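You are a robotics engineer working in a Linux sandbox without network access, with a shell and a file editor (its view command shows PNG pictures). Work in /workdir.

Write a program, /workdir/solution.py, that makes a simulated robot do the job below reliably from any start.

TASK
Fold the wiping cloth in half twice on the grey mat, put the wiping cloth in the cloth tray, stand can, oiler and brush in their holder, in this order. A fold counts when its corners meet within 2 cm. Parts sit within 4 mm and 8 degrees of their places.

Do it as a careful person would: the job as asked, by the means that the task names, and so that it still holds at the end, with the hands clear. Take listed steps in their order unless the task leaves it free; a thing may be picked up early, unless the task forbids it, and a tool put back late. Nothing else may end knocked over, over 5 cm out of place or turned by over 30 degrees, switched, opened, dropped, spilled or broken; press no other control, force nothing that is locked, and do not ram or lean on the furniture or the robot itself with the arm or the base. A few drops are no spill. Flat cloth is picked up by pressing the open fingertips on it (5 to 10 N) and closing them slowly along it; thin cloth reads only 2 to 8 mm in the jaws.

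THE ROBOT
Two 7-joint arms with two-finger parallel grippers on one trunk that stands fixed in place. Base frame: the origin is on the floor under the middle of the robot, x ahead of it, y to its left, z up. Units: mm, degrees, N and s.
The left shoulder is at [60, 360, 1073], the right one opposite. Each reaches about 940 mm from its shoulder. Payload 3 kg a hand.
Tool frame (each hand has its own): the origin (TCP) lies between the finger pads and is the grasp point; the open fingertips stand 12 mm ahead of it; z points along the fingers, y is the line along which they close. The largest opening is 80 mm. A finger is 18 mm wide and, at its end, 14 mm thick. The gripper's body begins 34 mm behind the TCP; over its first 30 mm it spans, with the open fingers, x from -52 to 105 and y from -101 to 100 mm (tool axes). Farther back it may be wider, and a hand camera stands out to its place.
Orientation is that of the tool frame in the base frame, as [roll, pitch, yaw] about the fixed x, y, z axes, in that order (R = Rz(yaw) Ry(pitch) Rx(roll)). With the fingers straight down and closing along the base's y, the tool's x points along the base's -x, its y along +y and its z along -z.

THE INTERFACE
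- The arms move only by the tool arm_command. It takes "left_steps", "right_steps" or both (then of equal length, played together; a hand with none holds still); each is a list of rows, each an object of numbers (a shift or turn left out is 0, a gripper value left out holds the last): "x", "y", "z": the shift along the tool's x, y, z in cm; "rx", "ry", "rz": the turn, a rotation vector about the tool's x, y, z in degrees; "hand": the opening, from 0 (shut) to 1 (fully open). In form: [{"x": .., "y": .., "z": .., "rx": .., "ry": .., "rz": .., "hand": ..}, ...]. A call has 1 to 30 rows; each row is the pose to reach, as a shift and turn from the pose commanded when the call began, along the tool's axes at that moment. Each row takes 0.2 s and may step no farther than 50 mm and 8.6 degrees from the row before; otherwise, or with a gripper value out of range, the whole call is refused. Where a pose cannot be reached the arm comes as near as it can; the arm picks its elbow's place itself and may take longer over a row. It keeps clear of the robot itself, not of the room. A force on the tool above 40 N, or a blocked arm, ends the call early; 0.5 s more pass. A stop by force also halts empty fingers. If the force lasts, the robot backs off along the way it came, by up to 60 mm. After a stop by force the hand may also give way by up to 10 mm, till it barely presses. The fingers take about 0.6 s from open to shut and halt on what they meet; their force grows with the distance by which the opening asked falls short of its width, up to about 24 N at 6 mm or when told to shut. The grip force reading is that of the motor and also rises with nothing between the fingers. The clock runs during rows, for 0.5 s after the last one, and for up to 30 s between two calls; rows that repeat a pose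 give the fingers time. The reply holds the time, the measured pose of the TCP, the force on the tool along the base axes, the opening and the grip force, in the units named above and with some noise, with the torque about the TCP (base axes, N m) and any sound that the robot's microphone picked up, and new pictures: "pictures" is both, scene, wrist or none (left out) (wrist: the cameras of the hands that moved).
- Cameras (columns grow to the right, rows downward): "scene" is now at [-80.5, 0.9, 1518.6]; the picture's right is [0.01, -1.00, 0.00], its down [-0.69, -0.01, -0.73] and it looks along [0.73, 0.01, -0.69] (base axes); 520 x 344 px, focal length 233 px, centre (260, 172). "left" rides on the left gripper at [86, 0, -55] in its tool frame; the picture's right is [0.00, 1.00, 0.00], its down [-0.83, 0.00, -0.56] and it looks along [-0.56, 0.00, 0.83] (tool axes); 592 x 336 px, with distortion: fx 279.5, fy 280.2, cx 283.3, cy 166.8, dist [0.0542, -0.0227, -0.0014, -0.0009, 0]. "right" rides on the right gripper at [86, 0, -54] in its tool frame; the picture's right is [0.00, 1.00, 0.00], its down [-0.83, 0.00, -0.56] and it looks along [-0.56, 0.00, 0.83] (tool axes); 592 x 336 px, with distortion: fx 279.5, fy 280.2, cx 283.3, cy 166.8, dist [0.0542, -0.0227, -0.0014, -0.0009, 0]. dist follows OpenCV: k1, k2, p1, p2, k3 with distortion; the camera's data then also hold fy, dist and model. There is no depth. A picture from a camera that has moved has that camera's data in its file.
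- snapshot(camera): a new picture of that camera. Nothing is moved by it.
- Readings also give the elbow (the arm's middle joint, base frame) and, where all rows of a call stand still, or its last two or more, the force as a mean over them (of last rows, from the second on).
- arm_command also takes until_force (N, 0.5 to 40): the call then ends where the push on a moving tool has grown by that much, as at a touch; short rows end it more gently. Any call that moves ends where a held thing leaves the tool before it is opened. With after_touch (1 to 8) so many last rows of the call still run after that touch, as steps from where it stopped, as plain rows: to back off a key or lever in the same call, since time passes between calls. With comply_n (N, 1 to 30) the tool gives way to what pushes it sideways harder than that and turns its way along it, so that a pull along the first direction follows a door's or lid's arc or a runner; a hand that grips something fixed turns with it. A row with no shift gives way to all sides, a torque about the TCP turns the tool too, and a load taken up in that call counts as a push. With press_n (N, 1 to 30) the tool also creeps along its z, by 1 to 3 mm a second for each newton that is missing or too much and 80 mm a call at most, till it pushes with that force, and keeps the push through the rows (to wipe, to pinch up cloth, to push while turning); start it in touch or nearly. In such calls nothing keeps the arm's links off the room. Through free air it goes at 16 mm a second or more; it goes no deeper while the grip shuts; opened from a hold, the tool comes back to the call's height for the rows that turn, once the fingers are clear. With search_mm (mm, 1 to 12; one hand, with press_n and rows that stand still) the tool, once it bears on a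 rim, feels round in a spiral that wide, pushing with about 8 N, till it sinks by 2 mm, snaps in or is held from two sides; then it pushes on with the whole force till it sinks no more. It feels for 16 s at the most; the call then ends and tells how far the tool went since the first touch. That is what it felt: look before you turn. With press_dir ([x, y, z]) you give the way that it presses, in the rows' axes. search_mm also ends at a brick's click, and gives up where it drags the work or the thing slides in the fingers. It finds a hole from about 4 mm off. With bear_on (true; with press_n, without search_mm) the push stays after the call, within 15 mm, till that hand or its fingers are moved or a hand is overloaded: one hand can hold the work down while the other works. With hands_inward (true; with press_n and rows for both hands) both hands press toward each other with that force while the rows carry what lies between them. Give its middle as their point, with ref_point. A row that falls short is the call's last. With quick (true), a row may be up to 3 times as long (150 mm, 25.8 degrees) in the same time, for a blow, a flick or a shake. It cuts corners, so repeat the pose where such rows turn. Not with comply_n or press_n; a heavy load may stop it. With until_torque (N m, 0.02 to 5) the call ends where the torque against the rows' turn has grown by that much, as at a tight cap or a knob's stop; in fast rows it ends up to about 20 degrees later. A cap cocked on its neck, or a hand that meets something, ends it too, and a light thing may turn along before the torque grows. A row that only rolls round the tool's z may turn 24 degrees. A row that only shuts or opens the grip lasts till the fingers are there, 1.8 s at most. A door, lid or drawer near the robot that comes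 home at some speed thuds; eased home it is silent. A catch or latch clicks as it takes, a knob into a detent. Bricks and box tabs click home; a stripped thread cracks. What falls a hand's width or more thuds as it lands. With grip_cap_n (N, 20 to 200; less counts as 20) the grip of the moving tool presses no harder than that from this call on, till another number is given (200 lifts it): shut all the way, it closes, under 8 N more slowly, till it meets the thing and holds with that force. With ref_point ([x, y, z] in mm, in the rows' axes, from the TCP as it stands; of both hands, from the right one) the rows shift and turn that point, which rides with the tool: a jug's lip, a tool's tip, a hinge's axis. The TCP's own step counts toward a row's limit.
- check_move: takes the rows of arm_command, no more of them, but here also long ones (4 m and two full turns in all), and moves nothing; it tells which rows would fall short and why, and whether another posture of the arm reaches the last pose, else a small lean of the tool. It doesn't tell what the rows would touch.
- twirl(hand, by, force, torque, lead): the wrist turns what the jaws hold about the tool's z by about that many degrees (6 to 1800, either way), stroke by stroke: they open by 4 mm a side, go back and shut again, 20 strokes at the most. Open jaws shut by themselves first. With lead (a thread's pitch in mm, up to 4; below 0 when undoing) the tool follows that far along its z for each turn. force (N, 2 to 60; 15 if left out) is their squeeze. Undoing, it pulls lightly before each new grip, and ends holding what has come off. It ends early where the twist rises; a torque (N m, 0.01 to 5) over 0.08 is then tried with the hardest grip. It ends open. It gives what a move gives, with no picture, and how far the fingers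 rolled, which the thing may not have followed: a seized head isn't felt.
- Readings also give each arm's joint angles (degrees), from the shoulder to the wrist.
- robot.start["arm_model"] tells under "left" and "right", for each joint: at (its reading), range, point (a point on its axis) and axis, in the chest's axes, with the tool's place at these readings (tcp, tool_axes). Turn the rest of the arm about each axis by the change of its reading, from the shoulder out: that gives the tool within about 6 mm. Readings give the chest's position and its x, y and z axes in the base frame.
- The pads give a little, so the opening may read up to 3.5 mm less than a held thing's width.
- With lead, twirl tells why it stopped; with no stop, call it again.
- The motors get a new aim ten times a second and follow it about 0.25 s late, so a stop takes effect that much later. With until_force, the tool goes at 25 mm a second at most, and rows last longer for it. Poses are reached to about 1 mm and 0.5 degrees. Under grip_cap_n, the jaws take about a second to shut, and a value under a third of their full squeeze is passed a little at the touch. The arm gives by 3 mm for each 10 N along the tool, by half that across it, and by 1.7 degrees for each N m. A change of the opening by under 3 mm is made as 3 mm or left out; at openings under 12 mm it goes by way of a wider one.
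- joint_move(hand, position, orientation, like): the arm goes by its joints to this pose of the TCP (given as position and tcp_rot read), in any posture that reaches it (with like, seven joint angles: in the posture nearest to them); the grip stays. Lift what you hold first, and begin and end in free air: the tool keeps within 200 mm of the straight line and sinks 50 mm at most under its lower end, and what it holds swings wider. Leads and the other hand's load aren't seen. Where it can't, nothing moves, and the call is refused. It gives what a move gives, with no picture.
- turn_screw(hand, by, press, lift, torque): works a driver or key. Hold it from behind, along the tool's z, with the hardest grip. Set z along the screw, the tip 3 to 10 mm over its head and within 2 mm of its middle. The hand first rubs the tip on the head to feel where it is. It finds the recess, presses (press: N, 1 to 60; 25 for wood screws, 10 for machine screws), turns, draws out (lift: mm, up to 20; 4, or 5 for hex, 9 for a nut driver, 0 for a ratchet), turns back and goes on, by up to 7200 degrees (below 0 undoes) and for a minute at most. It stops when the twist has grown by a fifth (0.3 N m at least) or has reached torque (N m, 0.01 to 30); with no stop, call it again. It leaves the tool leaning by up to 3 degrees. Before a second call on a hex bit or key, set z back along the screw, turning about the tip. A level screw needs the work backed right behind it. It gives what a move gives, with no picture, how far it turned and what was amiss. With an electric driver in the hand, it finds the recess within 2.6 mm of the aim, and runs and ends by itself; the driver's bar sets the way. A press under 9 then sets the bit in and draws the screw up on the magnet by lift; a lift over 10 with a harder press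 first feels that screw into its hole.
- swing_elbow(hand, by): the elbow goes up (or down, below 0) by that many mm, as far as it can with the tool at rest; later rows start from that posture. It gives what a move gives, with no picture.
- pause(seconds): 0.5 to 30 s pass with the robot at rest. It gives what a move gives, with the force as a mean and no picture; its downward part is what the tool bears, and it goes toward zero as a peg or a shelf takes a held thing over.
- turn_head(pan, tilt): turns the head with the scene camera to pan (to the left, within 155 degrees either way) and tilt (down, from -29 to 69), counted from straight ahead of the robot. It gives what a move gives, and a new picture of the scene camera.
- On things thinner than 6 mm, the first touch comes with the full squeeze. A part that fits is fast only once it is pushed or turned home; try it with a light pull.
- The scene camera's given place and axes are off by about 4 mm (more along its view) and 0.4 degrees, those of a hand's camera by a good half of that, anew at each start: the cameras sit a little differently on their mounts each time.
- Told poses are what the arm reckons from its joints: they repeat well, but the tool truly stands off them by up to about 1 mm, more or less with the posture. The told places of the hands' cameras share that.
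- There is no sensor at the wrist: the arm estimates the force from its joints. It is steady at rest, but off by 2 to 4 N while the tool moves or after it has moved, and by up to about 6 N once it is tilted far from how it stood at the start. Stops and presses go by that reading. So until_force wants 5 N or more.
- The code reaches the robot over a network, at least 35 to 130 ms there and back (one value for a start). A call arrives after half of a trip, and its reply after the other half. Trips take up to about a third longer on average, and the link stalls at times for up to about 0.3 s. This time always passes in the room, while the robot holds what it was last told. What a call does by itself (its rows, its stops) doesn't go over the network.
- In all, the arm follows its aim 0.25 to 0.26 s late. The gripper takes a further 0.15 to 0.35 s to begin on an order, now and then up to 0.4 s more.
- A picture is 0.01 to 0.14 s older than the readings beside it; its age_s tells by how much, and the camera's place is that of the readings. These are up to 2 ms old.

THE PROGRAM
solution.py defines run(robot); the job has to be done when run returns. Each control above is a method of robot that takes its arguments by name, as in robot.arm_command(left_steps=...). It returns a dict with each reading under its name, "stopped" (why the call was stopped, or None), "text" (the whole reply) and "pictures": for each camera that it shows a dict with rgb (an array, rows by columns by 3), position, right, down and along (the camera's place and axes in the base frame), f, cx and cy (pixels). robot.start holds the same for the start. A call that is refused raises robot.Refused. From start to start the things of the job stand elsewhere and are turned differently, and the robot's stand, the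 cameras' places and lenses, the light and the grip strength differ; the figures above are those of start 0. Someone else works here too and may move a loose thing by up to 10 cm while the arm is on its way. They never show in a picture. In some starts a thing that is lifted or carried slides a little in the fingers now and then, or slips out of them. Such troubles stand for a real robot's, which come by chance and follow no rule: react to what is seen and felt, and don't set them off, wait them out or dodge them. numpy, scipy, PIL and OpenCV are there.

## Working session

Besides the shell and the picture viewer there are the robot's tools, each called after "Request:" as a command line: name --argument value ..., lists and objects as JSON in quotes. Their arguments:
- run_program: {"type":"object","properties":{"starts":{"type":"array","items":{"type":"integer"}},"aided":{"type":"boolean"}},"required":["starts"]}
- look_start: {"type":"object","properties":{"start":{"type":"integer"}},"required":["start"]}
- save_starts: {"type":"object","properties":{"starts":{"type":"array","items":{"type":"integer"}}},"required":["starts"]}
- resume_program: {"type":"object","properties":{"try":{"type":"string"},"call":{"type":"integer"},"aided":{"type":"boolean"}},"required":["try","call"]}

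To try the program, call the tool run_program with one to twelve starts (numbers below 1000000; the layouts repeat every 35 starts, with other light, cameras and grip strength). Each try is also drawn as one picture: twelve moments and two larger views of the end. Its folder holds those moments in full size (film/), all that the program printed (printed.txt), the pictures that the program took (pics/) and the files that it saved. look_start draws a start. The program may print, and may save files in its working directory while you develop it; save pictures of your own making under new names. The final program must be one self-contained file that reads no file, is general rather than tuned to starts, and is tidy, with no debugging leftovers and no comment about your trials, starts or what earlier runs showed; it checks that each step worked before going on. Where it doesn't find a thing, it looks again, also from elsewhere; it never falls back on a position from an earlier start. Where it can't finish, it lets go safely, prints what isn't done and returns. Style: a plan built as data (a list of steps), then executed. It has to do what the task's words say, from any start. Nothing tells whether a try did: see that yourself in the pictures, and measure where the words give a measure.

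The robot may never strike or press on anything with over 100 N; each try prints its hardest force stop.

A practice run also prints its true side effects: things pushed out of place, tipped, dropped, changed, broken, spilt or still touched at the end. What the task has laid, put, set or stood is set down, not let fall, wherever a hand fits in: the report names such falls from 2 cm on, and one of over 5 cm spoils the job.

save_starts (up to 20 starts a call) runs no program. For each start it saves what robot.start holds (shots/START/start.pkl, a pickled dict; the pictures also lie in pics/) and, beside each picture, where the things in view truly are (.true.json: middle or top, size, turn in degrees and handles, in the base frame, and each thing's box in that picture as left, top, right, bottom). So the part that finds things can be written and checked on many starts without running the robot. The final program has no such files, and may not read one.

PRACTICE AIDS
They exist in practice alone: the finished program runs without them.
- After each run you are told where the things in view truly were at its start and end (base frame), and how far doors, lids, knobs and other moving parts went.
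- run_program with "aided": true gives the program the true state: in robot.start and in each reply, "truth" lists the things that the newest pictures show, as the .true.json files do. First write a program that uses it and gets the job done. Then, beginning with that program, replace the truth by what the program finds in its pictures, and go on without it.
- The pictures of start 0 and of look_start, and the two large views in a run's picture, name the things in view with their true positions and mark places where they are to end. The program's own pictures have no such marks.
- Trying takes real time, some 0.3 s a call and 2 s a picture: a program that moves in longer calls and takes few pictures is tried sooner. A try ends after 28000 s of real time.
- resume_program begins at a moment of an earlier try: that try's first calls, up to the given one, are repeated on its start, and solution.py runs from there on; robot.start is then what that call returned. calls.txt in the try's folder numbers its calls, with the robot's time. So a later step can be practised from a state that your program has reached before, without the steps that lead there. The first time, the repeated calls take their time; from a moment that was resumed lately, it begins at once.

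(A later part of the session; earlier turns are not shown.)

```bash
cd /workdir; cat src/c_vision.py; cat src/f_cloth.py
```

```text
# ---------------------------------------------------------------- pictures

# How strongly a pixel shows a colour; each is linear across an edge.
COLOURS = {
    "light": lambda r, g, b: (r + g + b) / 3,
    "blue": lambda r, g, b: b - r,
    "red": lambda r, g, b: r - 1.25 * np.maximum(g, b),
    "green": lambda r, g, b: g - np.maximum(r, b),
    "yellow": lambda r, g, b: np.minimum(r, g) - 1.35 * b,
    "wood": lambda r, g, b: 3 * np.minimum(r - g, g - b),
    "shade": lambda r, g, b: 255 - r,
}
FINGER_ROW = 238  # a hand's camera shows its own fingers below this row


class View:
    """A picture and the camera that took it. mount corrects the camera's told place and axes."""

    def __init__(self, picture, mount=None):
        self.rgb = picture["rgb"].astype(np.float32)[:None if mount is None else FINGER_ROW]
        self.mount = np.zeros(6) if mount is None else mount
        self.told_place = vec(*picture["position"])
        self.told_axes = Rotation.from_matrix(np.transpose([picture[k] for k in ("right", "down", "along")]))
        self.focal = vec(picture["f"], picture.get("fy", picture["f"]))
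        self.middle = vec(picture["cx"], picture["cy"])
        self.dist = picture.get("dist", [0.0] * 5)

    def frame(self, mount=None):
        mount = self.mount if mount is None else mount
        axes = self.told_axes * Rotation.from_rotvec(mount[3:], degrees=True)
        return self.told_place + self.told_axes.apply(mount[:3]), axes.as_matrix()

    def project(self, points, mount=None):
        place, axes = self.frame(mount)
        local = (points - place) @ axes
        x, y = np.moveaxis(local[..., :2] / np.maximum(local[..., 2:], 1.0), -1, 0)
        k1, k2, p1, p2, k3 = self.dist
        r2 = np.minimum(x * x + y * y, 2.0)
        scale = 1 + r2 * (k1 + r2 * (k2 + r2 * k3))
        bent = np.stack([x * scale + 2 * p1 * x * y + p2 * (r2 + 2 * x * x),
                         y * scale + 2 * p2 * x * y + p1 * (r2 + 2 * y * y)], axis=-1)
        return bent * self.focal + self.middle

    def strength(self, colour):
        return COLOURS[colour](*np.moveaxis(self.rgb, -1, 0))

    def mask(self, colour):
        """From 0 to 1: how surely each pixel has the colour, whatever the light."""
        brightest = self.rgb.max(-1)
        if colour == "black":
            return np.clip((55 - brightest) / 20, 0, 1)
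        if colour == "light":
            return np.clip((self.rgb[..., 2] - 85) / 50, 0, 1)
        return np.clip((self.strength(colour) / (brightest + 10) - 0.2) / 0.25, 0, 1)

    def sample(self, image, points, mount=None):
        """The image's values where the points show; NaN for points out of view."""
        pixels = self.project(points, mount)
        return map_coordinates(image, np.moveaxis(pixels[..., ::-1], -1, 0), order=1, cval=np.nan)


# An outline is an array of three rows: points, the way along it, and the way out of the shape.

def line(start, end, outward, count):
    points = np.linspace(start, end, count)
    return np.stack(np.broadcast_arrays(points, unit(end - start), outward))


def arc(centre, radius, a, b, angles, outward=None):
    cos, sin = np.cos(angles)[:, None], np.sin(angles)[:, None]
    radial = a * cos + b * sin
    return np.stack(np.broadcast_arrays(centre + radius * radial, b * cos - a * sin,
                                        radial if outward is None else outward))


def flat_circle(centre, radius):
    return arc(centre, radius, vec(1, 0, 0), vec(0, 1, 0), np.linspace(0, 2 * np.pi, 40, endpoint=False))


def rectangle(centre, size, angle):
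    sides = []
    for k in range(4):
        out, along = at_height(towards(angle + 90 * k), 0), at_height(towards(angle + 90 * k + 90), 0)
        middle, half = centre + out * size[k % 2] / 2, 0.44 * size[1 - k % 2]
        sides.append(line(middle - half * along, middle + half * along, out, 24))
    return np.hstack(sides)


def find_edges(view, image, outline, reach, mount):
    """Looks across the outline, up to reach, for where the image falls most steeply. Returns which
    points are in view, which have an edge, and for those the plane through it in the camera's axes."""
    points, along, outward = outline
    place, axes = view.frame(mount)
    across = unit(np.cross(along, points - place))
    across *= np.where((across * outward).sum(-1) < 0, -1, 1)[:, None]
    pixel = norm(points - place)[:, None] / view.focal[0]
    offsets = np.maximum(reach, 3 * pixel) * np.linspace(-1, 1, 49)
    values = view.sample(image, points[:, None] + offsets[..., None] * across[:, None], mount)
    in_view = np.isfinite(values).all(1)
    fall = -gaussian_filter1d(np.nan_to_num(values), 3.0, order=1, mode="nearest") * pixel / np.diff(offsets[:, :2])
    steepest = fall.argmax(1)
    found = in_view & (steepest > 3) & (steepest < 45) & (fall.max(1) > 2.5)
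    weights = np.maximum(fall - 0.6 * fall.max(1, keepdims=True), 0) * (abs(np.arange(49) - steepest[:, None]) < 9)
    offset = (weights * offsets).sum(1) / (weights.sum(1) + 1e-9)
    planes = unit(np.cross(along, points + offset[:, None] * across - place)) @ axes
    return in_view, found, (planes / pixel)[found]


def fit_outline(views, shapes, guess, spread, reaches=(8, 4, 2), with_mount=False):
    """Adjusts the values of a model until its outlines lie on the edges in the views.
    shapes(values, camera place) gives {colour: outline}; spread is how far each guess may be off.
    With with_mount the last six values correct the camera's mount.
    Returns the values and the share of the outline that lies on an edge."""
    values = guess = np.array(guess, float)

    def misses(v, matches):
        result = []
        for view, edges in zip(views, matches):
            place, axes = view.frame(v[-6:] if with_mount else None)
            for colour, outline in shapes(v, place).items():
                _, found, planes = edges[colour]
                result.append((((outline[0][found] - place) @ axes) * planes).sum(-1))
        return np.concatenate(result)

    def cost(v, matches, tolerance):
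        miss = misses(v, matches) / tolerance
        return np.r_[np.sign(miss) * np.sqrt(np.log1p(miss * miss)) * tolerance, 2 * (v - guess) / spread]

    for reach in reaches:
        mount = values[-6:] if with_mount else None
        matches = [{colour: find_edges(view, view.strength(colour), outline, reach, mount)
                    for colour, outline in shapes(values, view.frame(mount)[0]).items()} for view in views]
        values = least_squares(cost, values, args=(matches, reach / 3), x_scale=spread, max_nfev=15).x
    in_view = sum(edges[0].sum() for match in matches for edges in match.values())
    return values, (abs(misses(values, matches)) < 1.2).sum() / max(in_view, 20)


def floor_grid(centre, half, step):
    ticks = np.arange(-half, half + step / 2, step)
    return np.asarray(centre)[:2] + np.stack(np.meshgrid(ticks, ticks, indexing="ij"), axis=-1)


def search_outline(view, image, outlines, z, centre, half, step):
    """Slides flat outlines over a level plane round centre to where the image is highest just inside
    and lowest just outside. Returns the place, the index of the best outline and its contrast."""
    size = int(max(abs(o[0]).max() for o in outlines) / step) + 4
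    grid = floor_grid(centre, (half // step + size) * step, step)
    plan = view.sample(image, at_height(grid, z))
    count = len(plan) - 2 * size

    def under(points):
        return np.stack([plan[i:i + count, j:j + count] for i, j in np.rint(points[:, :2] / step).astype(int) + size])

    scores = []
    for points, _, outward in outlines:
        contrast = np.nan_to_num(under(points - 2 * step * outward) - under(points + 2 * step * outward))
        scores.append(np.sort(contrast, axis=0)[:3 * len(points) // 4].mean(0))
    k, i, j = np.unravel_index(np.argmax(scores), np.shape(scores))
    return grid[i + size, j + size], k, scores[k][i, j]


# ---------------------------------------------------------------- steps: the cloth

OVERHANG = {2: 19.0, 4: 23.0}  # how far so many layers of cloth stand out over an edge without drooping much
LANE = 94.0      # how far left of the mat's right side the cloth's middle lies while it overhangs
SLANT = 52.0     # of the fingers from upright when they take an overhang
WRIST_OVER = {"left": (-45, 9, 70, 145, -145, 31, 65), "right": (17, 35, 25, 124, -130, 40, 62)}  # joint angles for that


class Cloth(Patch):
    """The cloth's outline from above. Its corners run near left, near right, far right, far left."""

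    def __init__(self, corners):
        near_left, near_right, far_right, far_left = self.corners = corners
        ahead = (far_left + far_right - near_left - near_right) / 2
        across = (near_left + far_left - near_right - far_right) / 2
        super().__init__(corners.mean(0), heading(ahead + (across[1], -across[0])), vec(norm(ahead), norm(across)))


def fit_corners(views, corners, z):
    """Lays the corners on the cloth's edges next to them. Returns them and the share of edge seen."""
    ways = [at_height(unit(np.roll(corners, k, axis=0) - corners), 0) for k in (1, -1)]

    def edges(v, _):
        return {"blue": np.hstack([line(c + 8 * along, c + 45 * along, -inward, 10) for a, b in (ways, ways[::-1])
                                   for c, along, inward in zip(at_height(v.reshape(4, 2), z), a, b)])}

    values, share = fit_outline(views, edges, corners.ravel(), np.full(8, 20.0), (8, 4, 3))
    return values.reshape(4, 2), share


def see_cloth(job, view, centre, z):
    """The cloth in a view, if any, and whether all of it shows."""
    grid = floor_grid(centre, 380, 1)
    plan = view.sample(view.mask("blue"), at_height(grid, z))
    on_bench = np.maximum(job.mat.margin(grid), job.tray.margin(grid)) > -50
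    contours, _ = cv2.findContours(((plan > 0.5) & on_bench).astype(np.uint8), cv2.RETR_EXTERNAL, cv2.CHAIN_APPROX_NONE)
    contour = max(contours, key=cv2.contourArea, default=None)
    if contour is None or cv2.contourArea(contour) < 4000:
        return None, False
    border = contour[:, 0, 1], contour[:, 0, 0]
    whole = not cv2.dilate(np.isnan(plan).astype(np.uint8), np.ones((13, 13)))[border].any()
    points = grid[border]
    angle = (cv2.minAreaRect(points.astype(np.float32))[2] - job.mat.angle + 45) % 90 - 45 + job.mat.angle
    corners = np.array([points[(points @ towards(angle + a)).argmax()] for a in (135, -135, -45, 45)])
    return Cloth(fit_corners([view], corners, z)[0] if whole else corners), whole


def find_cloth(job, centre, hand="left", height=3):
    """Looks for the cloth round a point, then farther round, until all of it is in view."""
    for yaw, distance in ((0, 500), (0, 560), (-60 * SIDE[hand], 600), (30 * SIDE[hand], 650)):
        view = job.look(hand, at_height(centre, job.z), job.mat.angle + yaw, -15, distance)
        cloth, whole = see_cloth(job, view, centre, job.z + height)
        if whole:
            job.cloth = cloth
            return cloth
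        centre = cloth.centre if cloth else job.mat.centre
    raise Failed("cannot find the cloth")


def cloth_unmoved(job, hands):
    """Checks the cloth's place in new pictures from where the hands are. Returns its corners, or None."""
    corners, share = fit_corners([job.picture(h) for h in hands], job.cloth.corners, job.z + 3)
    return corners if share > 0.5 and norm(corners - job.cloth.corners).max() < 10 else None


def check_fold(job, centre, size):
    job.park("right")
    if abs(find_cloth(job, centre, height=5).size - size).max() > 20:
        raise Failed("the corners do not meet")


def press(job, hands, force):
    for hand in hands:
        if not job.arms.lift([hand], -28, step=4, until_force=5):
            raise Failed("the fingertips do not feel the mat")
    job.arms.jaws(hands, [None] * 4, press_n=force)


def slide_cloth(job, hold, way):
    """Presses the open left fingertips on the cloth, hold ahead of its middle, and slides it.
    way: (ahead, left, turn) for its middle, counted from the bench's front edge."""
    arms, front = job.arms, job.front
    goal = front.spot(*way[-1][:2])
    job.park("right")
    cloth = job.cloth or find_cloth(job, job.mat.centre)
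    for _ in range(4):
        job.travel({"left": pose(cloth.spot(hold, 0), job.z + 28, cloth.angle)}, FULL_OPENING, rest=1)
        press(job, ["left"], 5)
        path = [pose(front.spot(ahead, left) + hold * towards(front.angle + turn), arms.aim["left"][2], front.angle + turn)
                for ahead, left, turn in way]
        arms.move({"left": path}, step=10, turn=5, press_n=5)
        arms.lift(["left"], 45)
        before, cloth = cloth, find_cloth(job, goal)
        if norm(cloth.centre - goal) < 20 and abs(cloth.angle - front.angle) < 8:
            return
        if norm(cloth.centre - before.centre) > 10:
            way = [(*way[-1][:2], 0)]
    raise Failed("the cloth does not follow the fingertips")


def middle_grips(job, inset, height):
    """The hands' poses over the ends of the cloth's middle line, the jaws closing across that line."""
    ends = dict(zip(HANDS, (job.cloth.corners[:2] + job.cloth.corners[:1:-1]) / 2))
    across = unit(ends["left"] - ends["right"])
    angle = heading(across) - 90
    return {h: pose(ends[h] - SIDE[h] * inset * across - towards(angle), job.z + height, angle - 90 * SIDE[h])
            for h in HANDS}


def pinch_middle(job):
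    """Pinches the flat cloth up at both ends of its middle line. False where it has moved or a hand misses it."""
    arms = job.arms
    job.travel(middle_grips(job, -16, 115), 40, rest=2)
    corners = cloth_unmoved(job, HANDS)
    if corners is None:
        return False
    job.cloth = Cloth(corners)
    over, down = middle_grips(job, 14, 50), middle_grips(job, 14, 24)
    arms.move({h: [over[h], down[h]] for h in HANDS}, rest=1)
    press(job, HANDS, 7)
    arms.jaws(HANDS, np.linspace(40, 11, 9)[1:], press_n=7)
    arms.jaws(HANDS, [2.5, 2.5])
    return all(arms.grip_force(h) > 1.5 or arms.opening(h) > 2.9 for h in HANDS)


def let_go(job, hands, opening, *shifts):
    job.arms.jaws(hands, [opening] * 3)
    job.arms.move({h: [shifted(job.arms.aim[h], by) for by in shifts] for h in hands}, step=8)


def fold_by_middle(job, ahead, left):
    """Lifts the cloth by its middle line, so that the halves hang together, and draws it back over
    the bench's edge onto the mat until the fold is at (ahead, left)."""
    arms, front = job.arms, job.front
    for _ in range(4):
        if pinch_middle(job):
            break
        let_go(job, HANDS, 30, 60 * UP)
        job.park("right")
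        find_cloth(job, job.cloth.centre)
    else:
        raise Failed("cannot pinch up the cloth")
    size = job.cloth.size * (0.5, 1)
    span = norm((arms.aim["left"] - arms.aim["right"])[:2]) + 0.5

    def both(*points):
        return {h: [pose(front.spot(x, left + SIDE[h] * span / 2), job.z + height, front.angle - 90 * SIDE[h])
                    for x, height in points] for h in HANDS}

    arms.lift(HANDS, 70, step=15)
    hanging = size[0] + 36
    arms.move(both((front.local(job.cloth.centre)[0], hanging), (-34, hanging), (-34, size[0] / 2)), step=20, rest=2)
    arms.move(both((31, 50), (ahead - 50, 34), (ahead, 25)), step=12)
    let_go(job, HANDS, 30, at_height(5 * towards(front.angle), 60))
    check_fold(job, front.spot(ahead - size[0] / 2 + 15, left), size)


def slanted(job, frame, hand, ahead, left, height, slant, splay=0):
    """The pose with the fingertips at that point of a frame, the camera outward, and the fingers
    slanting ahead so that one pad lies over the other."""
    turns = [frame.angle - 90 * SIDE[hand], SIDE[hand] * slant, -splay]
    yaw, pitch, roll = Rotation.from_euler("ZXY", turns, degrees=True).as_euler("ZYX", degrees=True)
    p = pose(frame.spot(ahead, left), job.z + height, yaw, -pitch, roll)
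    return shifted(p, -TIP * tool_axes(p)[:, 2])


def overhang(job, length):
    """How far the cloth stands out over the bench's edge; told by its far end, since the near one droops."""
    return length - job.front.local(job.cloth.corners[2:])[:, 0].mean()


def shut_on_overhang(job, lefts, splays):
    """Brings the lower pads up under the overhang and shuts the upper ones on them.
    False where the cloth has moved or a hand misses it."""
    arms = job.arms

    def lower_pads_at(*points):
        return {h: [slanted(job, job.front, h, x + wide / 2 * towards(SLANT)[0], lefts[h],
                            height + wide / 2 * towards(SLANT)[1], SLANT, splays[h]) for x, height, wide in points]
                for h in lefts}

    entry = lower_pads_at((-45, HIGH, 0))
    for hand in lefts:
        arms.swing(hand, entry[hand][0], WRIST_OVER[hand])
    if cloth_unmoved(job, lefts) is not None:
        arms.move(lower_pads_at((-57, 180, 56), (-57, -24, 56)), 56, step=25)
        arms.move(lower_pads_at((-4, -24, 56), (-4, -2, 56)), step=6, rest=1)
        widths = np.linspace(56, 4, 12)
        arms.command(lower_pads_at(*[(-3, 3, wide) for wide in [*widths, 4, 4]]), [*widths[1:], 0, 0, 0])
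        if all(arms.opening(h) > 1.5 for h in lefts):
            return True
        arms.jaws(lefts, [14] * 3)
        arms.move(lower_pads_at((-45, 30, 0), (-45, HIGH, 0)), step=15)
    return False


def take_near_end(job, length, layers, places, splays):
    """Lets the cloth's near end stand out over the bench's edge and takes all its layers by their faces.
    places gives, for each hand, how far to the left of the end's middle."""
    for _ in range(5):
        if abs(overhang(job, length) - OVERHANG[layers]) > 5 or abs(job.cloth.angle - job.front.angle) > 3:
            slide_cloth(job, -length / 10, [(length / 2 - OVERHANG[layers], LANE, 0)])
            continue
        if "left" not in places:
            job.park("left")
        middle = job.front.local(job.cloth.corners[:2])[:, 1].mean()
        if shut_on_overhang(job, {h: middle + place for h, place in places.items()}, splays):
            return middle
        job.park(*places)
        find_cloth(job, job.cloth.centre)
    raise Failed("cannot take the cloth by its end")


def fold_by_end(job):
    """Takes the near end of the strip in both hands and lays it on the far end."""
    front, length = job.front, 2 * job.cloth.size[1] - 3
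    places, splays = {h: SIDE[h] * (job.cloth.size[1] / 2 - 13) for h in HANDS}, {"left": 2, "right": 8}
    middle = take_near_end(job, length, 2, places, splays)
    flap = overhang(job, length) + 14
    far = front.local(job.cloth.corners[2:]).mean(0)
    turn = towards(job.cloth.angle - front.angle + 90)
    arc = ((0.08, 38, 50), (0.3, 68, 42), (0.57, 75, 33), (0.83, 52, 25), (1, 16, 20))  # share of the way, height, slant
    paths = {}
    for hand, place in places.items():
        start, end = vec(0, middle + place), far + place * turn - (flap, 0)
        paths[hand] = [slanted(job, front, hand, *(start + share * (end - start)), height, slant, splays[hand])
                       for share, height, slant in arc]
    job.arms.move(paths, step=13, turn=3, rest=1)
    ahead = towards(front.angle)
    let_go(job, HANDS, 16, at_height(8 * ahead, 4), at_height(13 * ahead, 50))
    check_fold(job, job.cloth.spot(length / 4, 0), (length / 2, job.cloth.size[1]))


def put_in_tray(job):
    """Takes the folded cloth by its fold, carries it hanging from upright fingers, and draws it
    over the holder and the near rim into the tray, which keeps its layers flat and taut."""
    arms = job.arms
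    job.park("left")
    measure_tray(job)
    length = job.cloth.size[0]
    middle = take_near_end(job, length, 4, {"right": 0}, {"right": 0})
    run_up = job.tray.local(job.holder.centre)[0] - 64
    up = ((0, 35, 40), (30, 80, 5), (60, length - 15, 0), (50, length + 40, 0))  # ahead, height, slant
    over = ((run_up, length + 40, 0), (run_up, length - 6, 0))
    down = ((run_up + 50, length - 20, 0), (-120, 90, 2), (-40, 52, 8), (length / 2 - 36, 22, 19))
    for frame, left, way in ((job.front, middle, up), (job.tray, 1, over), (job.tray, 1, down)):
        arms.move({"right": [slanted(job, frame, "right", x, left, *rest) for x, *rest in way]}, step=13, turn=4, rest=1)
    ahead = towards(job.tray.angle)
    let_go(job, ["right"], 16, at_height(8 * ahead, 6), at_height(12 * ahead, 50))
    job.park("right")
    check_tray(job)


def check_tray(job):
    if job.tray.margin(find_cloth(job, job.tray.centre, "right", 12).corners).min() < 0:
        raise Failed("the cloth is not wholly in the tray")
```

```bash
cd /workdir; cat dev/dbg.py dev/t9.py dev/res.py; ls; ls runs 2>/dev/null | tail -20
```

```text
import builtins, pickle, traceback
np.set_printoptions(precision=1, suppress=True, linewidth=200)
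_logf=open('log.txt','w')
def log(*a): builtins.print(*a,file=_logf,flush=True)
def say(*a): builtins.print(*a); log(*a)
class Spy:
    def __init__(s,r): s.r=r; s.start=r.start; s.Refused=r.Refused; s.n=0; s.log=[(0,dict(r.start))]; s.things={}; s.take(r.start)
    def take(s,r):
        for t in r.get('truth') or []:
            if 'centre' in t: s.things[t['name']]=t
    def __getattr__(s,name):
        def call(**kw):
            r=getattr(s.r,name)(**kw); s.n+=1; s.take(r)
            if r.get('pictures'): s.log.append((s.n,dict(r)))
            st=traceback.extract_stack()[:-1]; tag='>'.join(f.name for f in st[-4:] if f.name not in('command','move','run','<module>'))
            hs=[h for h in HANDS if h+'_steps' in kw]
            def ps(h):
                R=Rotation.from_euler('xyz',r[h+'_tcp_rot'],degrees=True).as_matrix(); return np.r_[r[h+'_position'],Rotation.from_matrix(R@FINGERS_DOWN).as_euler('ZYX',degrees=True)*[1,-1,1]]
            log(f"[{s.n}] {tag} t={r.get('t')}",kw.get('camera',''),*[f"| {h[0]} {ps(h)} F{r[h+'_ft_force']} o={r[h+'_opening']} g={r[h+'_grasp_force']}" for h in hs],r.get('stopped') or '')
            extra=[l for l in r['text'].split('\n') if not l.startswith(('left joints','right joints','stopped in','t:','left_','right_','chest','head','pictures'))]
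            if extra: log('     ',extra)
            return r
        return call
    def save(s): pickle.dump(s.log,open('log.pkl','wb'))
NAMES={'can':'cleaner can','oiler':'oiler','brush':'dusting brush'}
def true_place(robot,t):
    T=robot.things[NAMES[t.name]]; return vec(*T['centre'])-t.length/2*UP,T['tilt']
def spy_on(job):
    G=globals(); robot=job.robot
    def wrap(name,after):
        f=G[name]
        def g(*a,**k):
            r=f(*a,**k); after(r,*a); return r
        G[name]=g
    def err(t):
        f,a=job.places[t]; tf,tt=true_place(robot,t); return f"{t.name} at {tf} tilt {tt} err {f-tf} {np.degrees(np.arccos(min(1,a[2]))):.1f}"
    wrap('find_tools',lambda r,j,w:[log('FIND',err(t)) for t in w if t in job.places])
    wrap('still_there',lambda r,j,t:(log if r else say)('STILL',r,err(t)))
    wrap('choose_grip',lambda r,j,t:log('GRIP',r,room(r,wide_opening(t),obstacles(job,t))))
    wrap('choose_route',lambda r,*a:log('ROUTE',*[np.r_[p,y] for p,y in r[0]]))
    wrap('fit_outline',lambda r,*a:log('   fit',np.round(r[0],2).tolist(),round(r[1],2)) if len(r[0])>6 else log('   share',round(r[1],2)))
    c=Hold.check
    def check(s):
        f0=s.foot.copy(); c(s); h=job.arms.where('right'); tf,tt=true_place(robot,s.tool)
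        log('HOLD',s.tool.name,'change',s.foot-f0,'err',h[:3]+tool_axes(h)@s.foot-tf,'true tilt',tt,'est',round(np.degrees(np.arccos(min(1,(tool_axes(h)@s.axis)[2]))),1))
    Hold.check=check

def true_corners(robot): return np.array(robot.things['wiping cloth']['own_corners'],float)
def spread3(c): return round(max(norm(p-q) for p in c for q in c))
def cloth_spy(job):
    G=globals(); robot=job.robot
    def wrap(name,after):
        f=G[name]
        def g(*a,**k):
            r=f(*a,**k); after(r,*a); return r
        G[name]=g
    def tc(): return true_corners(robot).ravel().astype(int) if robot.things else ''
    wrap('find_cloth',lambda r,*a:log('CLOTH',r.corners.ravel(),r.size,round(r.angle,1),'TRUE',tc()))
    def corners(r,views,c,z):
        if len(views)==2 or job.arms.aim['right'][5]<-30: log('HOVER',r[0].ravel(),round(r[1],2),'moved',(r[0]-c).ravel(),'TRUE',tc())
    wrap('fit_corners',corners)
    for n in ('pinch_middle','shut_on_overhang'): wrap(n,lambda r,*a,n=n:(log if r else say)(n,r,[(job.arms.opening(h),job.arms.grip_force(h)) for h in HANDS]))
    wrap('overhang',lambda r,j,l:log('OVER',round(r,1),round(l,1),tc()))
    wrap('measure_tray',lambda r,j:log('TRAY',j.tray))
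UPTO=99
def setup(job): pass
def run(robot):
    robot=Spy(robot); job=Job(robot); out=[]
    if robot.things: spy_on(job)
    cloth_spy(job); setup(job)
    try:
        for name,step,*details in PLAN[:UPTO]:
            log('STEP',name); step(job,*details)
            if robot.things and step in (fold_by_middle,fold_by_end,put_in_tray) and name[:2]!='sq':
                c=true_corners(robot); s=spread3(c)
                out+=[name[:4],s if s<200 else round(max(norm(c[0]-c[3]),norm(c[1]-c[2])))]
        withdraw(job)
    except Exception as e: log(traceback.format_exc()); say('ERROR',name,repr(e)[:150])
    say(*out,job.front.centre if job.front else ''); robot.save()
import runpy,pickle,sys,glob,re,numpy as np
g=runpy.run_path('/workdir/solution.py'); globals().update({k:v for k,v in g.items() if not k.startswith('__') and k not in('log',)})
from PIL import Image, ImageDraw
def load(run):
    L=dict(pickle.load(open(f'/workdir/runs/{run}/log.pkl','rb'))); txt=open(f'/workdir/runs/{run}/log.txt').read()
    fits=[eval(m) for m in re.findall(r'fit (\[[^\]]*\])',txt)]
    mount=np.array([f for f in fits if len(f)==13][0][-6:])
    ns=[int(n) for n in re.findall(r'\[(\d+)\] \S*find_tools>look>picture',txt)]
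    return L,mount,ns
def truth(L,n):
    T={}
    for k in sorted(L):
        if k<=n:
            for t in L[k].get('truth') or []:
                if 'centre' in t: T[t['name']]=t
    return T
def draw(views,items,box=None):
    ims=[]
    for v in views:
        im=Image.fromarray(v.rgb.astype(np.uint8)).resize((1184,476),Image.LANCZOS); d=ImageDraw.Draw(im)
        for tool,foot,axis in items:
            for p in v.project(tool.outline(foot,axis,v.frame()[0])[0])*2+0.5: d.point(tuple(p),fill=(255,0,255))
        ims.append(im.crop((300,0,890,476)))
    return ims
if __name__=='__main__':
    G=g['search_tool'].__globals__; f=G['fit_tool']; out=[]
    for run,n0,tool in (('040_start36',131,OILER),('040_start43',130,CAN),('040_start36',185,CAN)):
        L,mount,ns=load(run); views=[View(L[n]['pictures']['right'],mount) for n in (n0,n0+2,n0+4)]
        T=truth(L,n0+4)[NAMES[tool.name]]; c=vec(*T['centre'])
        region=np.vstack([at_height(floor_grid(c+(30,0,0),260,6).reshape(-1,2),740+h) for h in range(8,130,7)])
        got=[]
        def spy(tool,views,foot,axis,*a):
            r=f(tool,views,foot,axis,*a); got.append((tool,foot,axis)); print(run,'seed',foot,axis,'fit',r,'like',tool.likeness(views,foot[None],axis[None]),'true like',tool.likeness(views,(c-tool.length/2*UP)[None],UP[None]),'true fit',f(tool,views,c-tool.length/2*UP,UP,*a)); return r
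        G['fit_tool']=spy; search_tool(tool,views,region); out.append(draw(views,got))
    im=Image.new('RGB',(1770,476*len(out)))
    for r,row in enumerate(out):
        for c,a in enumerate(row): im.paste(a,(c*590,r*476))
    im.resize((1400,int(im.height*1400/1770))).save('/workdir/pics/m.png')
def resumed(robot):
    robot=Spy(robot); job=Job(robot); job.z=740.
    job.front=Patch(vec(550,-15.),0,(0,0)); job.mat=Patch(vec(760,200),0,MAT_SIZE); job.tray=Patch(vec(818,-135.),0,TRAY_SIZE)
    return robot,job
def cam(target,yaw,lean,d):
    goal = pose((0, 0), 0, yaw, lean); goal[:3] = target - tool_axes(goal) @ (CAMERA + d * SIGHT); return goal
def sl(job,frame,x,y,h,slant,splay=0,turn=0):
    return slanted(job,Patch(frame.spot(x,y),frame.angle+turn,(0,0)),'right',0,0,h,slant,splay)
dev
pics
runs
shots
solution.py
src
start0
survey.py
039_start2
039_start27
039_start30
039_start31
039_start32
039_start33
039_start34
039_start4
040_start35
040_start36
040_start37
040_start38
040_start39
040_start40
040_start41
040_start42
040_start43
040_start44
040_start45
040_start46
```

```bash
cd /workdir/runs; for s in 35 36 37 38 39 40 41 42 43 44 45 46; do echo == $s; grep -E "^(ROUTE|GRIP)" 040_start$s/log.txt | cut -c1-220; done; grep -n -A30 "stand the brush" 040_start44/log.txt | cut -c1-220 | tail -50
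```

```text
== 35
GRIP [ 653.  -307.7  851.7   30.    20.     0. ] 83.32252180881285
ROUTE [ 653.  -309.1  751.7   29.9] [ 647.2 -282.8  751.7   29.9] [ 641.4 -256.6  751.7   30. ] [ 641.4 -256.6  786.4   30. ]
GRIP [ 856.8 -322.6  824.7   45.    10.     0. ] 18.627887150181238
ROUTE [ 855.9 -324.5  881.7   45. ] [ 718.7 -287.5  881.7   45. ] [ 671.4 -250.4  881.7   45. ] [ 671.4 -250.4  881.7   45. ]
GRIP [ 651.4 -306.7  824.7   30.    20.     0. ] 69.88251144062654
ROUTE [ 650.1 -308.6  751.7   30. ] [ 645.8 -279.6  751.7   30. ] [ 641.4 -250.6  751.7   45. ] [ 641.4 -250.6  786.4   60. ]
GRIP [ 783.3 -332.8  830.8   30.    20.     0. ] 72.44831341888586
ROUTE [ 782.6 -334.3  751.8   30.2] [ 727.  -290.2  751.8   30.2] [ 671.4 -246.1  751.8   37.6] [ 671.4 -246.1  786.4   45. ]
== 36
GRIP [ 628.1 -322.6  850.7   30.    20.     0. ] 69.90338964522009
ROUTE [ 627.8 -323.1  750.7   30. ] [ 634.8 -289.9  750.7   30. ] [ 641.8 -256.7  750.7   30. ] [ 641.8 -256.7  786.1   30. ]
GRIP [ 730.7 -332.7  823.7   30.    20.     0. ] 67.29687925633746
ROUTE [ 730.  -333.2  750.7   29.7] [ 685.9 -291.9  750.7   29.7] [ 641.8 -250.7  750.7   44.8] [ 641.8 -250.7  786.1   60. ]
GRIP [ 848.9 -315.5  829.7   30.    20.     0. ] 59.0606714333922
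ROUTE [ 848.4 -315.7  750.7   30. ] [ 715.1 -281.   750.7   30. ] [ 671.8 -246.3  750.7   37.5] [ 671.8 -246.3  786.1   45. ]
== 37
GRIP [ 600.  -263.8  847.6   30.    20.     0. ] 32.92920539281942
ROUTE [ 599.2 -263.3  747.6   30.1] [ 605.9 -259.9  747.6   30.1] [ 612.6 -256.5  747.6   30. ] [ 612.6 -256.5  784.7   30. ]
GRIP [ 651.6 -327.9  820.5   30.    20.     0. ] 33.3073749697839
ROUTE [ 652.9 -325.6  747.5   29.7] [ 632.7 -288.   747.5   29.7] [ 612.6 -250.5  747.5   44.8] [ 612.6 -250.5  784.7   60. ]
GRIP [ 716.4 -312.1  826.5   30.    20.     0. ] 56.578402370145966
ROUTE [ 717.  -310.5  747.5   30.2] [ 694.8 -278.2  747.5   30.2] [ 672.6 -246.   747.5   37.6] [ 672.6 -246.   784.7   45. ]
== 38
GRIP [ 595.8 -334.9  850.9   30.    20.     0. ] 74.16486781829924
ROUTE [ 596.3 -334.7  750.9   30. ] [ 618.8 -295.6  750.9   30. ] [ 641.3 -256.5  750.9   30. ] [ 641.3 -256.5  786.5   30. ]
GRIP [ 827.6 -325.7  823.9   30.    20.     0. ] 32.07270511469866
ROUTE [ 827.8 -325.9  788.9   30. ] [ 749.6 -288.3  788.9   30. ] [ 671.4 -250.6  788.9   45. ] [ 671.4 -250.6  788.9   60. ]
GRIP [ 703.9 -327.   829.9   30.    20.     0. ] 68.59955427059269
ROUTE [ 703.7 -327.1  750.9   30.2] [ 687.5 -286.7  750.9   30.2] [ 671.4 -246.3  750.9   37.6] [ 671.4 -246.3  786.5   45. ]
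== 39
GRIP [ 586.2 -307.   849.6   30.    20.     0. ] 78.06251132999984
ROUTE [ 587.  -306.1  749.6   30. ] [ 599.6 -281.2  749.6   30. ] [ 612.3 -256.2  749.6   30. ] [ 612.3 -256.2  785.6   30. ]
GRIP [ 734.2 -286.   822.6  -75.    20.     0. ] 21.500500530615355
ROUTE [ 734.3 -286.5  749.6  -74.9] [ 688.3 -268.4  749.6  -74.9] [ 642.3 -250.2  749.6   -7.5] [ 642.3 -250.2  785.6   60. ]
GRIP [ 706.6 -336.4  828.6   30.    20.     0. ] 74.76129114561377
ROUTE [ 707.1 -335.4  749.6   29.8] [ 689.7 -290.7  749.6   29.8] [ 672.2 -245.9  749.6   37.4] [ 672.2 -245.9  785.6   45. ]
== 40
GRIP [ 645.2 -327.8  851.1   30.    20.     0. ] 56.920108641648
ROUTE [ 643.9 -328.3  751.1   30. ] [ 642.3 -292.4  751.1   30. ] [ 640.7 -256.5  751.1   30. ] [ 640.7 -256.5  786.5   30. ]
GRIP [ 730.9 -331.9  824.1   45.    20.     0. ] 18.10636257437767
ROUTE [ 730.5 -332.3  751.1   45. ] [ 685.6 -291.4  751.1   45. ] [ 640.8 -250.5  751.1   52.5] [ 640.8 -250.5  786.5   60. ]
GRIP [ 738.4 -284.7  830.1   30.    20.     0. ] 44.29192765639018
ROUTE [ 737.6 -285.2  751.1   30.1] [ 689.2 -265.7  751.1   30.1] [ 640.8 -246.2  751.1   37.5] [ 640.8 -246.2  786.5   45. ]
== 41
GRIP [ 592.5 -319.2  848.7   30.    20.     0. ] 95.43333398634303
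ROUTE [ 592.8 -318.7  748.7   30.2] [ 602.3 -287.5  748.7   30.2] [ 611.8 -256.4  748.7   30.1] [ 611.8 -256.4  785.    30. ]
GRIP [ 789.7 -348.3  821.7   45.    20.     0. ] 24.350051305809338
ROUTE [ 790.3 -346.7  748.7   45.1] [ 716.  -298.6  748.7   45.1] [ 641.7 -250.4  748.7   52.5] [ 641.7 -250.4  785.    60. ]
GRIP [ 779.9 -279.6  827.7   30.    20.     0. ] 42.4149437283011
ROUTE [ 780.4 -278.8  786.6   30. ] [ 726.1 -262.4  786.6   30. ] [ 671.7 -246.   786.6   37.5] [ 671.7 -246.   786.6   45. ]
== 42
GRIP [ 612.1 -287.6  848.    30.    20.     0. ] 47.583763096344676
ROUTE [ 611.8 -286.9  748.    30.1] [ 627.1 -271.9  748.    30.1] [ 642.5 -256.8  748.    30. ] [ 642.5 -256.8  784.6   30. ]
GRIP [ 692.5 -314.5  820.9   30.    20.     0. ] 29.199369189631017
ROUTE [ 694.2 -313.1  747.9   30. ] [ 683.3 -282.   747.9   30. ] [ 672.5 -250.8  747.9   45. ] [ 672.5 -250.8  784.6   60. ]
GRIP [ 764.6 -346.   826.9   30.    20.     0. ] 81.09333078323029
ROUTE [ 765.3 -344.9  747.9   30. ] [ 718.9 -295.7  747.9   30. ] [ 672.5 -246.5  747.9   37.5] [ 672.5 -246.5  784.6   45. ]
== 43
GRIP [ 645.5 -303.1  852.4   30.    20.     0. ] 80.38909792415768
ROUTE [ 643.9 -303.9  752.4   29.9] [ 642.7 -280.4  752.4   29.9] [ 641.5 -256.8  752.4   30. ] [ 641.5 -256.8  787.2   30. ]
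GRIP [ 641.3 -261.   852.4   30.    20.     0. ] 60.94768672653181
ROUTE [ 640.2 -261.8  752.4   30. ] [ 640.9 -259.3  752.4   30. ] [ 641.5 -256.8  752.4   30. ] [ 641.5 -256.8  787.2   30. ]
GRIP [ 798.1 -352.3  825.4   30.    20.     0. ] 20.967703923767647
ROUTE [ 796.2 -353.   752.4   30. ] [ 718.8 -301.9  752.4   30. ] [ 641.4 -250.8  752.4   45. ] [ 641.4 -250.8  787.2   60. ]
GRIP [ 817.3 -301.8  831.4   30.    20.     0. ] 51.01945908981324
ROUTE [ 815.8 -303.   752.4   29.7] [ 698.6 -274.7  752.4   29.7] [ 671.4 -246.4  752.4   37.3] [ 671.4 -246.4  787.2   45. ]
== 44
GRIP [ 639.4 -308.2  848.9   30.    20.     0. ] 45.58752325164508
ROUTE [ 640.1 -307.5  748.9   30.3] [ 640.2 -282.3  748.9   30.3] [ 640.3 -257.2  748.9   30.2] [ 640.3 -257.2  785.4   30. ]
GRIP [ 717.4 -327.3  821.9   30.    20.     0. ] 56.768806987785275
ROUTE [ 718.7 -326.6  748.9   30.1] [ 694.5 -289.   748.9   30.1] [ 670.3 -251.3  748.9   45. ] [ 670.3 -251.3  785.4   60. ]
GRIP [ 797.6 -277.9  827.9   30.    20.     0. ] 41.684532942084644
ROUTE [ 798.7 -277.4  786.8   30.3] [ 734.5 -262.2  786.8   30.3] [ 670.3 -247.   786.8   37.6] [ 670.3 -247.   786.8   45. ]
== 45
GRIP [ 596.6 -272.   852.2   15.    20.     0. ] 21.289855892599828
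ROUTE [ 595.4 -271.9  752.2   15.4] [ 604.  -264.2  752.2   15.4] [ 612.6 -256.6  752.2   15.2] [ 612.6 -256.6  787.1   15. ]
GRIP [ 615.3 -339.6  825.2   30.    20.     0. ] 99.03676154160514
ROUTE [ 613.4 -340.2  752.2   30.3] [ 628.  -295.3  752.2   30.3] [ 642.6 -250.5  752.2   45.2] [ 642.6 -250.5  787.1   60. ]
GRIP [ 754.5 -282.5  831.2   30.    20.     0. ] 42.38149932772016
ROUTE [ 753.2 -282.6  752.2   30.2] [ 652.9 -264.4  752.2   30.2] [ 642.6 -246.2  752.2   37.6] [ 642.6 -246.2  787.1   45. ]
== 46
GRIP [ 665.9 -321.7  849.2   30.    20.     0. ] 33.599633260494905
ROUTE [ 666.2 -321.6  749.2   29.6] [ 654.2 -289.2  749.2   29.6] [ 642.2 -256.7  749.2   29.8] [ 642.2 -256.7  785.8   30. ]
GRIP [ 604.3 -307.7  822.2   30.    20.     0. ] 71.85840602023757
ROUTE [ 605.7 -306.8  749.2   30. ] [ 623.9 -278.7  749.2   30. ] [ 642.2 -250.7  749.2   45. ] [ 642.2 -250.7  785.8   60. ]
GRIP [ 852.3 -298.4  828.2   30.    20.     0. ] 49.23034432701912
ROUTE [ 853.6 -298.   787.2   30. ] [ 762.9 -272.2  787.2   30. ] [ 672.2 -246.4  787.2   37.5] [ 672.2 -246.4  787.2   45. ]
270:STEP stand the brush in the holder
271-[152] look>travel t=352.1  | r [ 774.5 -338.7 1056.8   70.1    0.2   -0.1] F[-0.6, 2.0, -1.0] o=29.8 g=0.0 
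272-[153] g>find_tools>look>picture t=None right 
273-      ['taken']
274-[154] look>travel t=355.5  | r [ 735.  -277.8 1056.4   -0.1   -0.     0.1] F[-0.4, 1.8, -0.9] o=29.8 g=0.1 
275-[155] g>find_tools>look>picture t=None right 
276-      ['taken']
277-[156] look>travel t=359.2  | r [ 761.1 -174.7 1041.2  -69.9   10.    -0.2] F[-0.4, 3.9, -1.7] o=29.8 g=0.1 
278-[157] g>find_tools>look>picture t=None right 
279-      ['taken']
280-   share 0.94
281-   share 0.9
282-FIND brush at [ 799. -278.  740.] tilt 0 err [-1.4  0.1 -1.1] 0.0
283-GRIP [ 797.6 -277.9  827.9   30.    20.     0. ] 41.684532942084644
284-[158] pick_up>travel t=365.1  | r [ 797.7 -278.4  881.9   29.8   20.    -0.1] F[0.4, 1.0, 0.7] o=36.7 g=0.1 
285-[159] pick_up>g>still_there>picture t=None right 
286-      ['taken']
287-   share 0.88
288-STILL True brush at [ 799. -278.  740.] tilt 0 err [ 0.   1.1 -1.1] 0.0
289-[160] stand_in_holder>pick_up t=368.0  | r [ 799.5 -277.4  830.1   29.8   20.    -0.1] F[0.3, 2.2, 0.8] o=36.7 g=0.0 
290-[161] stand_in_holder>pick_up t=369.1  | r [ 798.7 -276.9  828.3   30.3   20.    -0.1] F[0.5, 2.1, 0.4] o=36.7 g=0.0 
291-[162] pick_up>g>still_there>picture t=None right 
292-      ['taken']
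293-   share 0.81
294-STILL True brush at [ 799. -278.  740.] tilt 0 err [-0.3  0.6 -1.1] 0.0
295-[163] stand_in_holder>pick_up t=370.1  | r [ 798.7 -276.9  828.4   30.3   20.    -0.1] F[0.5, 2.0, 0.5] o=36.7 g=0.1 
296-[164] pick_up>close_on>jaws t=372.9  | r [ 798.7 -276.9  828.3   30.3   20.    -0.1] F[0.5, 2.1, 0.5] o=17.3 g=40.0 
297-ROUTE [ 798.7 -277.4  786.8   30.3] [ 734.5 -262.2  786.8   30.3] [ 670.3 -247.   786.8   37.6] [ 670.3 -247.   786.8   45. ]
298-[165] stand_in_holder>carry_to_hole t=376.0  | r [ 725.3 -258.9  876.9   31.2   20.1   -0.2] F[0.9, 1.0, -1.7] o=0.0 g=30.3 stopped in row 10 (right hand): the held thing left the tool; the commanded pose is now the 
299-[166] look>travel t=379.0  | r [ 702.9 -319.  1056.5   69.9   -0.    -0.2] F[0.6, 2.1, -1.3] o=0.0 g=29.9 
300-      ['heard: thud']
--
383:ERROR stand the brush in the holder Failed('cannot find the brush')
384-fold 4 fold 7 put  11 [548.7 -13.2]
```

```bash
cd /workdir; ls shots | head -50; cat shots/0/pics/*scene*.true.json 2>/dev/null | head -80; ls shots/0 shots/0/pics
```

```text
0
1
10
11
12
13
14
15
16
17
18
19
2
20
21
22
23
24
25
26
27
28
29
3
30
31
32
33
34
4
5
6
7
8
9
{"time_s": 0.0, "things": [{"name": "wiping cloth", "centre": [765.0, 195.0, 742.0], "corners": [[899.0, 343.0, 741.0], [604.0, 327.0, 741.0], [633.0, 33.0, 741.0], [926.0, 79.0, 741.0]], "top_z": 765.0, "own_corners": [[604.0, 327.0, 741.0], [633.0, 33.0, 741.0], [926.0, 79.0, 741.0], [899.0, 343.0, 741.0]], "lies_open": 0.95, "box": [188, 145, 255, 192]}, {"name": "grey mat", "top": [760.0, 200.0, 740.0], "size": [420.0, 400.0], "yaw": -90.0}, {"name": "cloth tray", "top": [818.0, -135.0, 744.0], "size": [210.0, 210.0], "yaw": -90.0}, {"name": "cleaner can", "centre": [654.0, -308.0, 802.0], "size": [40.0, 40.0, 125.0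], "yaw": -65.0, "tilt": 0, "foot_top_z": [740.0, 865.0], "box": [325, 161, 340, 187]}, {"name": "oiler", "centre": [858.0, -324.0, 792.0], "size": [28.0, 28.0, 104.0], "yaw": -79.0, "tilt": 0, "foot_top_z": [740.0, 844.0], "box": [322, 140, 329, 157]}, {"name": "dusting brush", "centre": [785.0, -331.0, 799.0], "size": [22.0, 22.0, 118.0], "yaw": -78.0, "tilt": 0, "foot_top_z": [740.0, 858.0], "box": [327, 144, 336, 166]}]}shots/0:
pics
start.pkl

shots/0/pics:
000_left.json
000_left.png
000_left.true.json
000_right.json
000_right.png
000_right.true.json
000_scene.json
000_scene.png
000_scene.true.json
```

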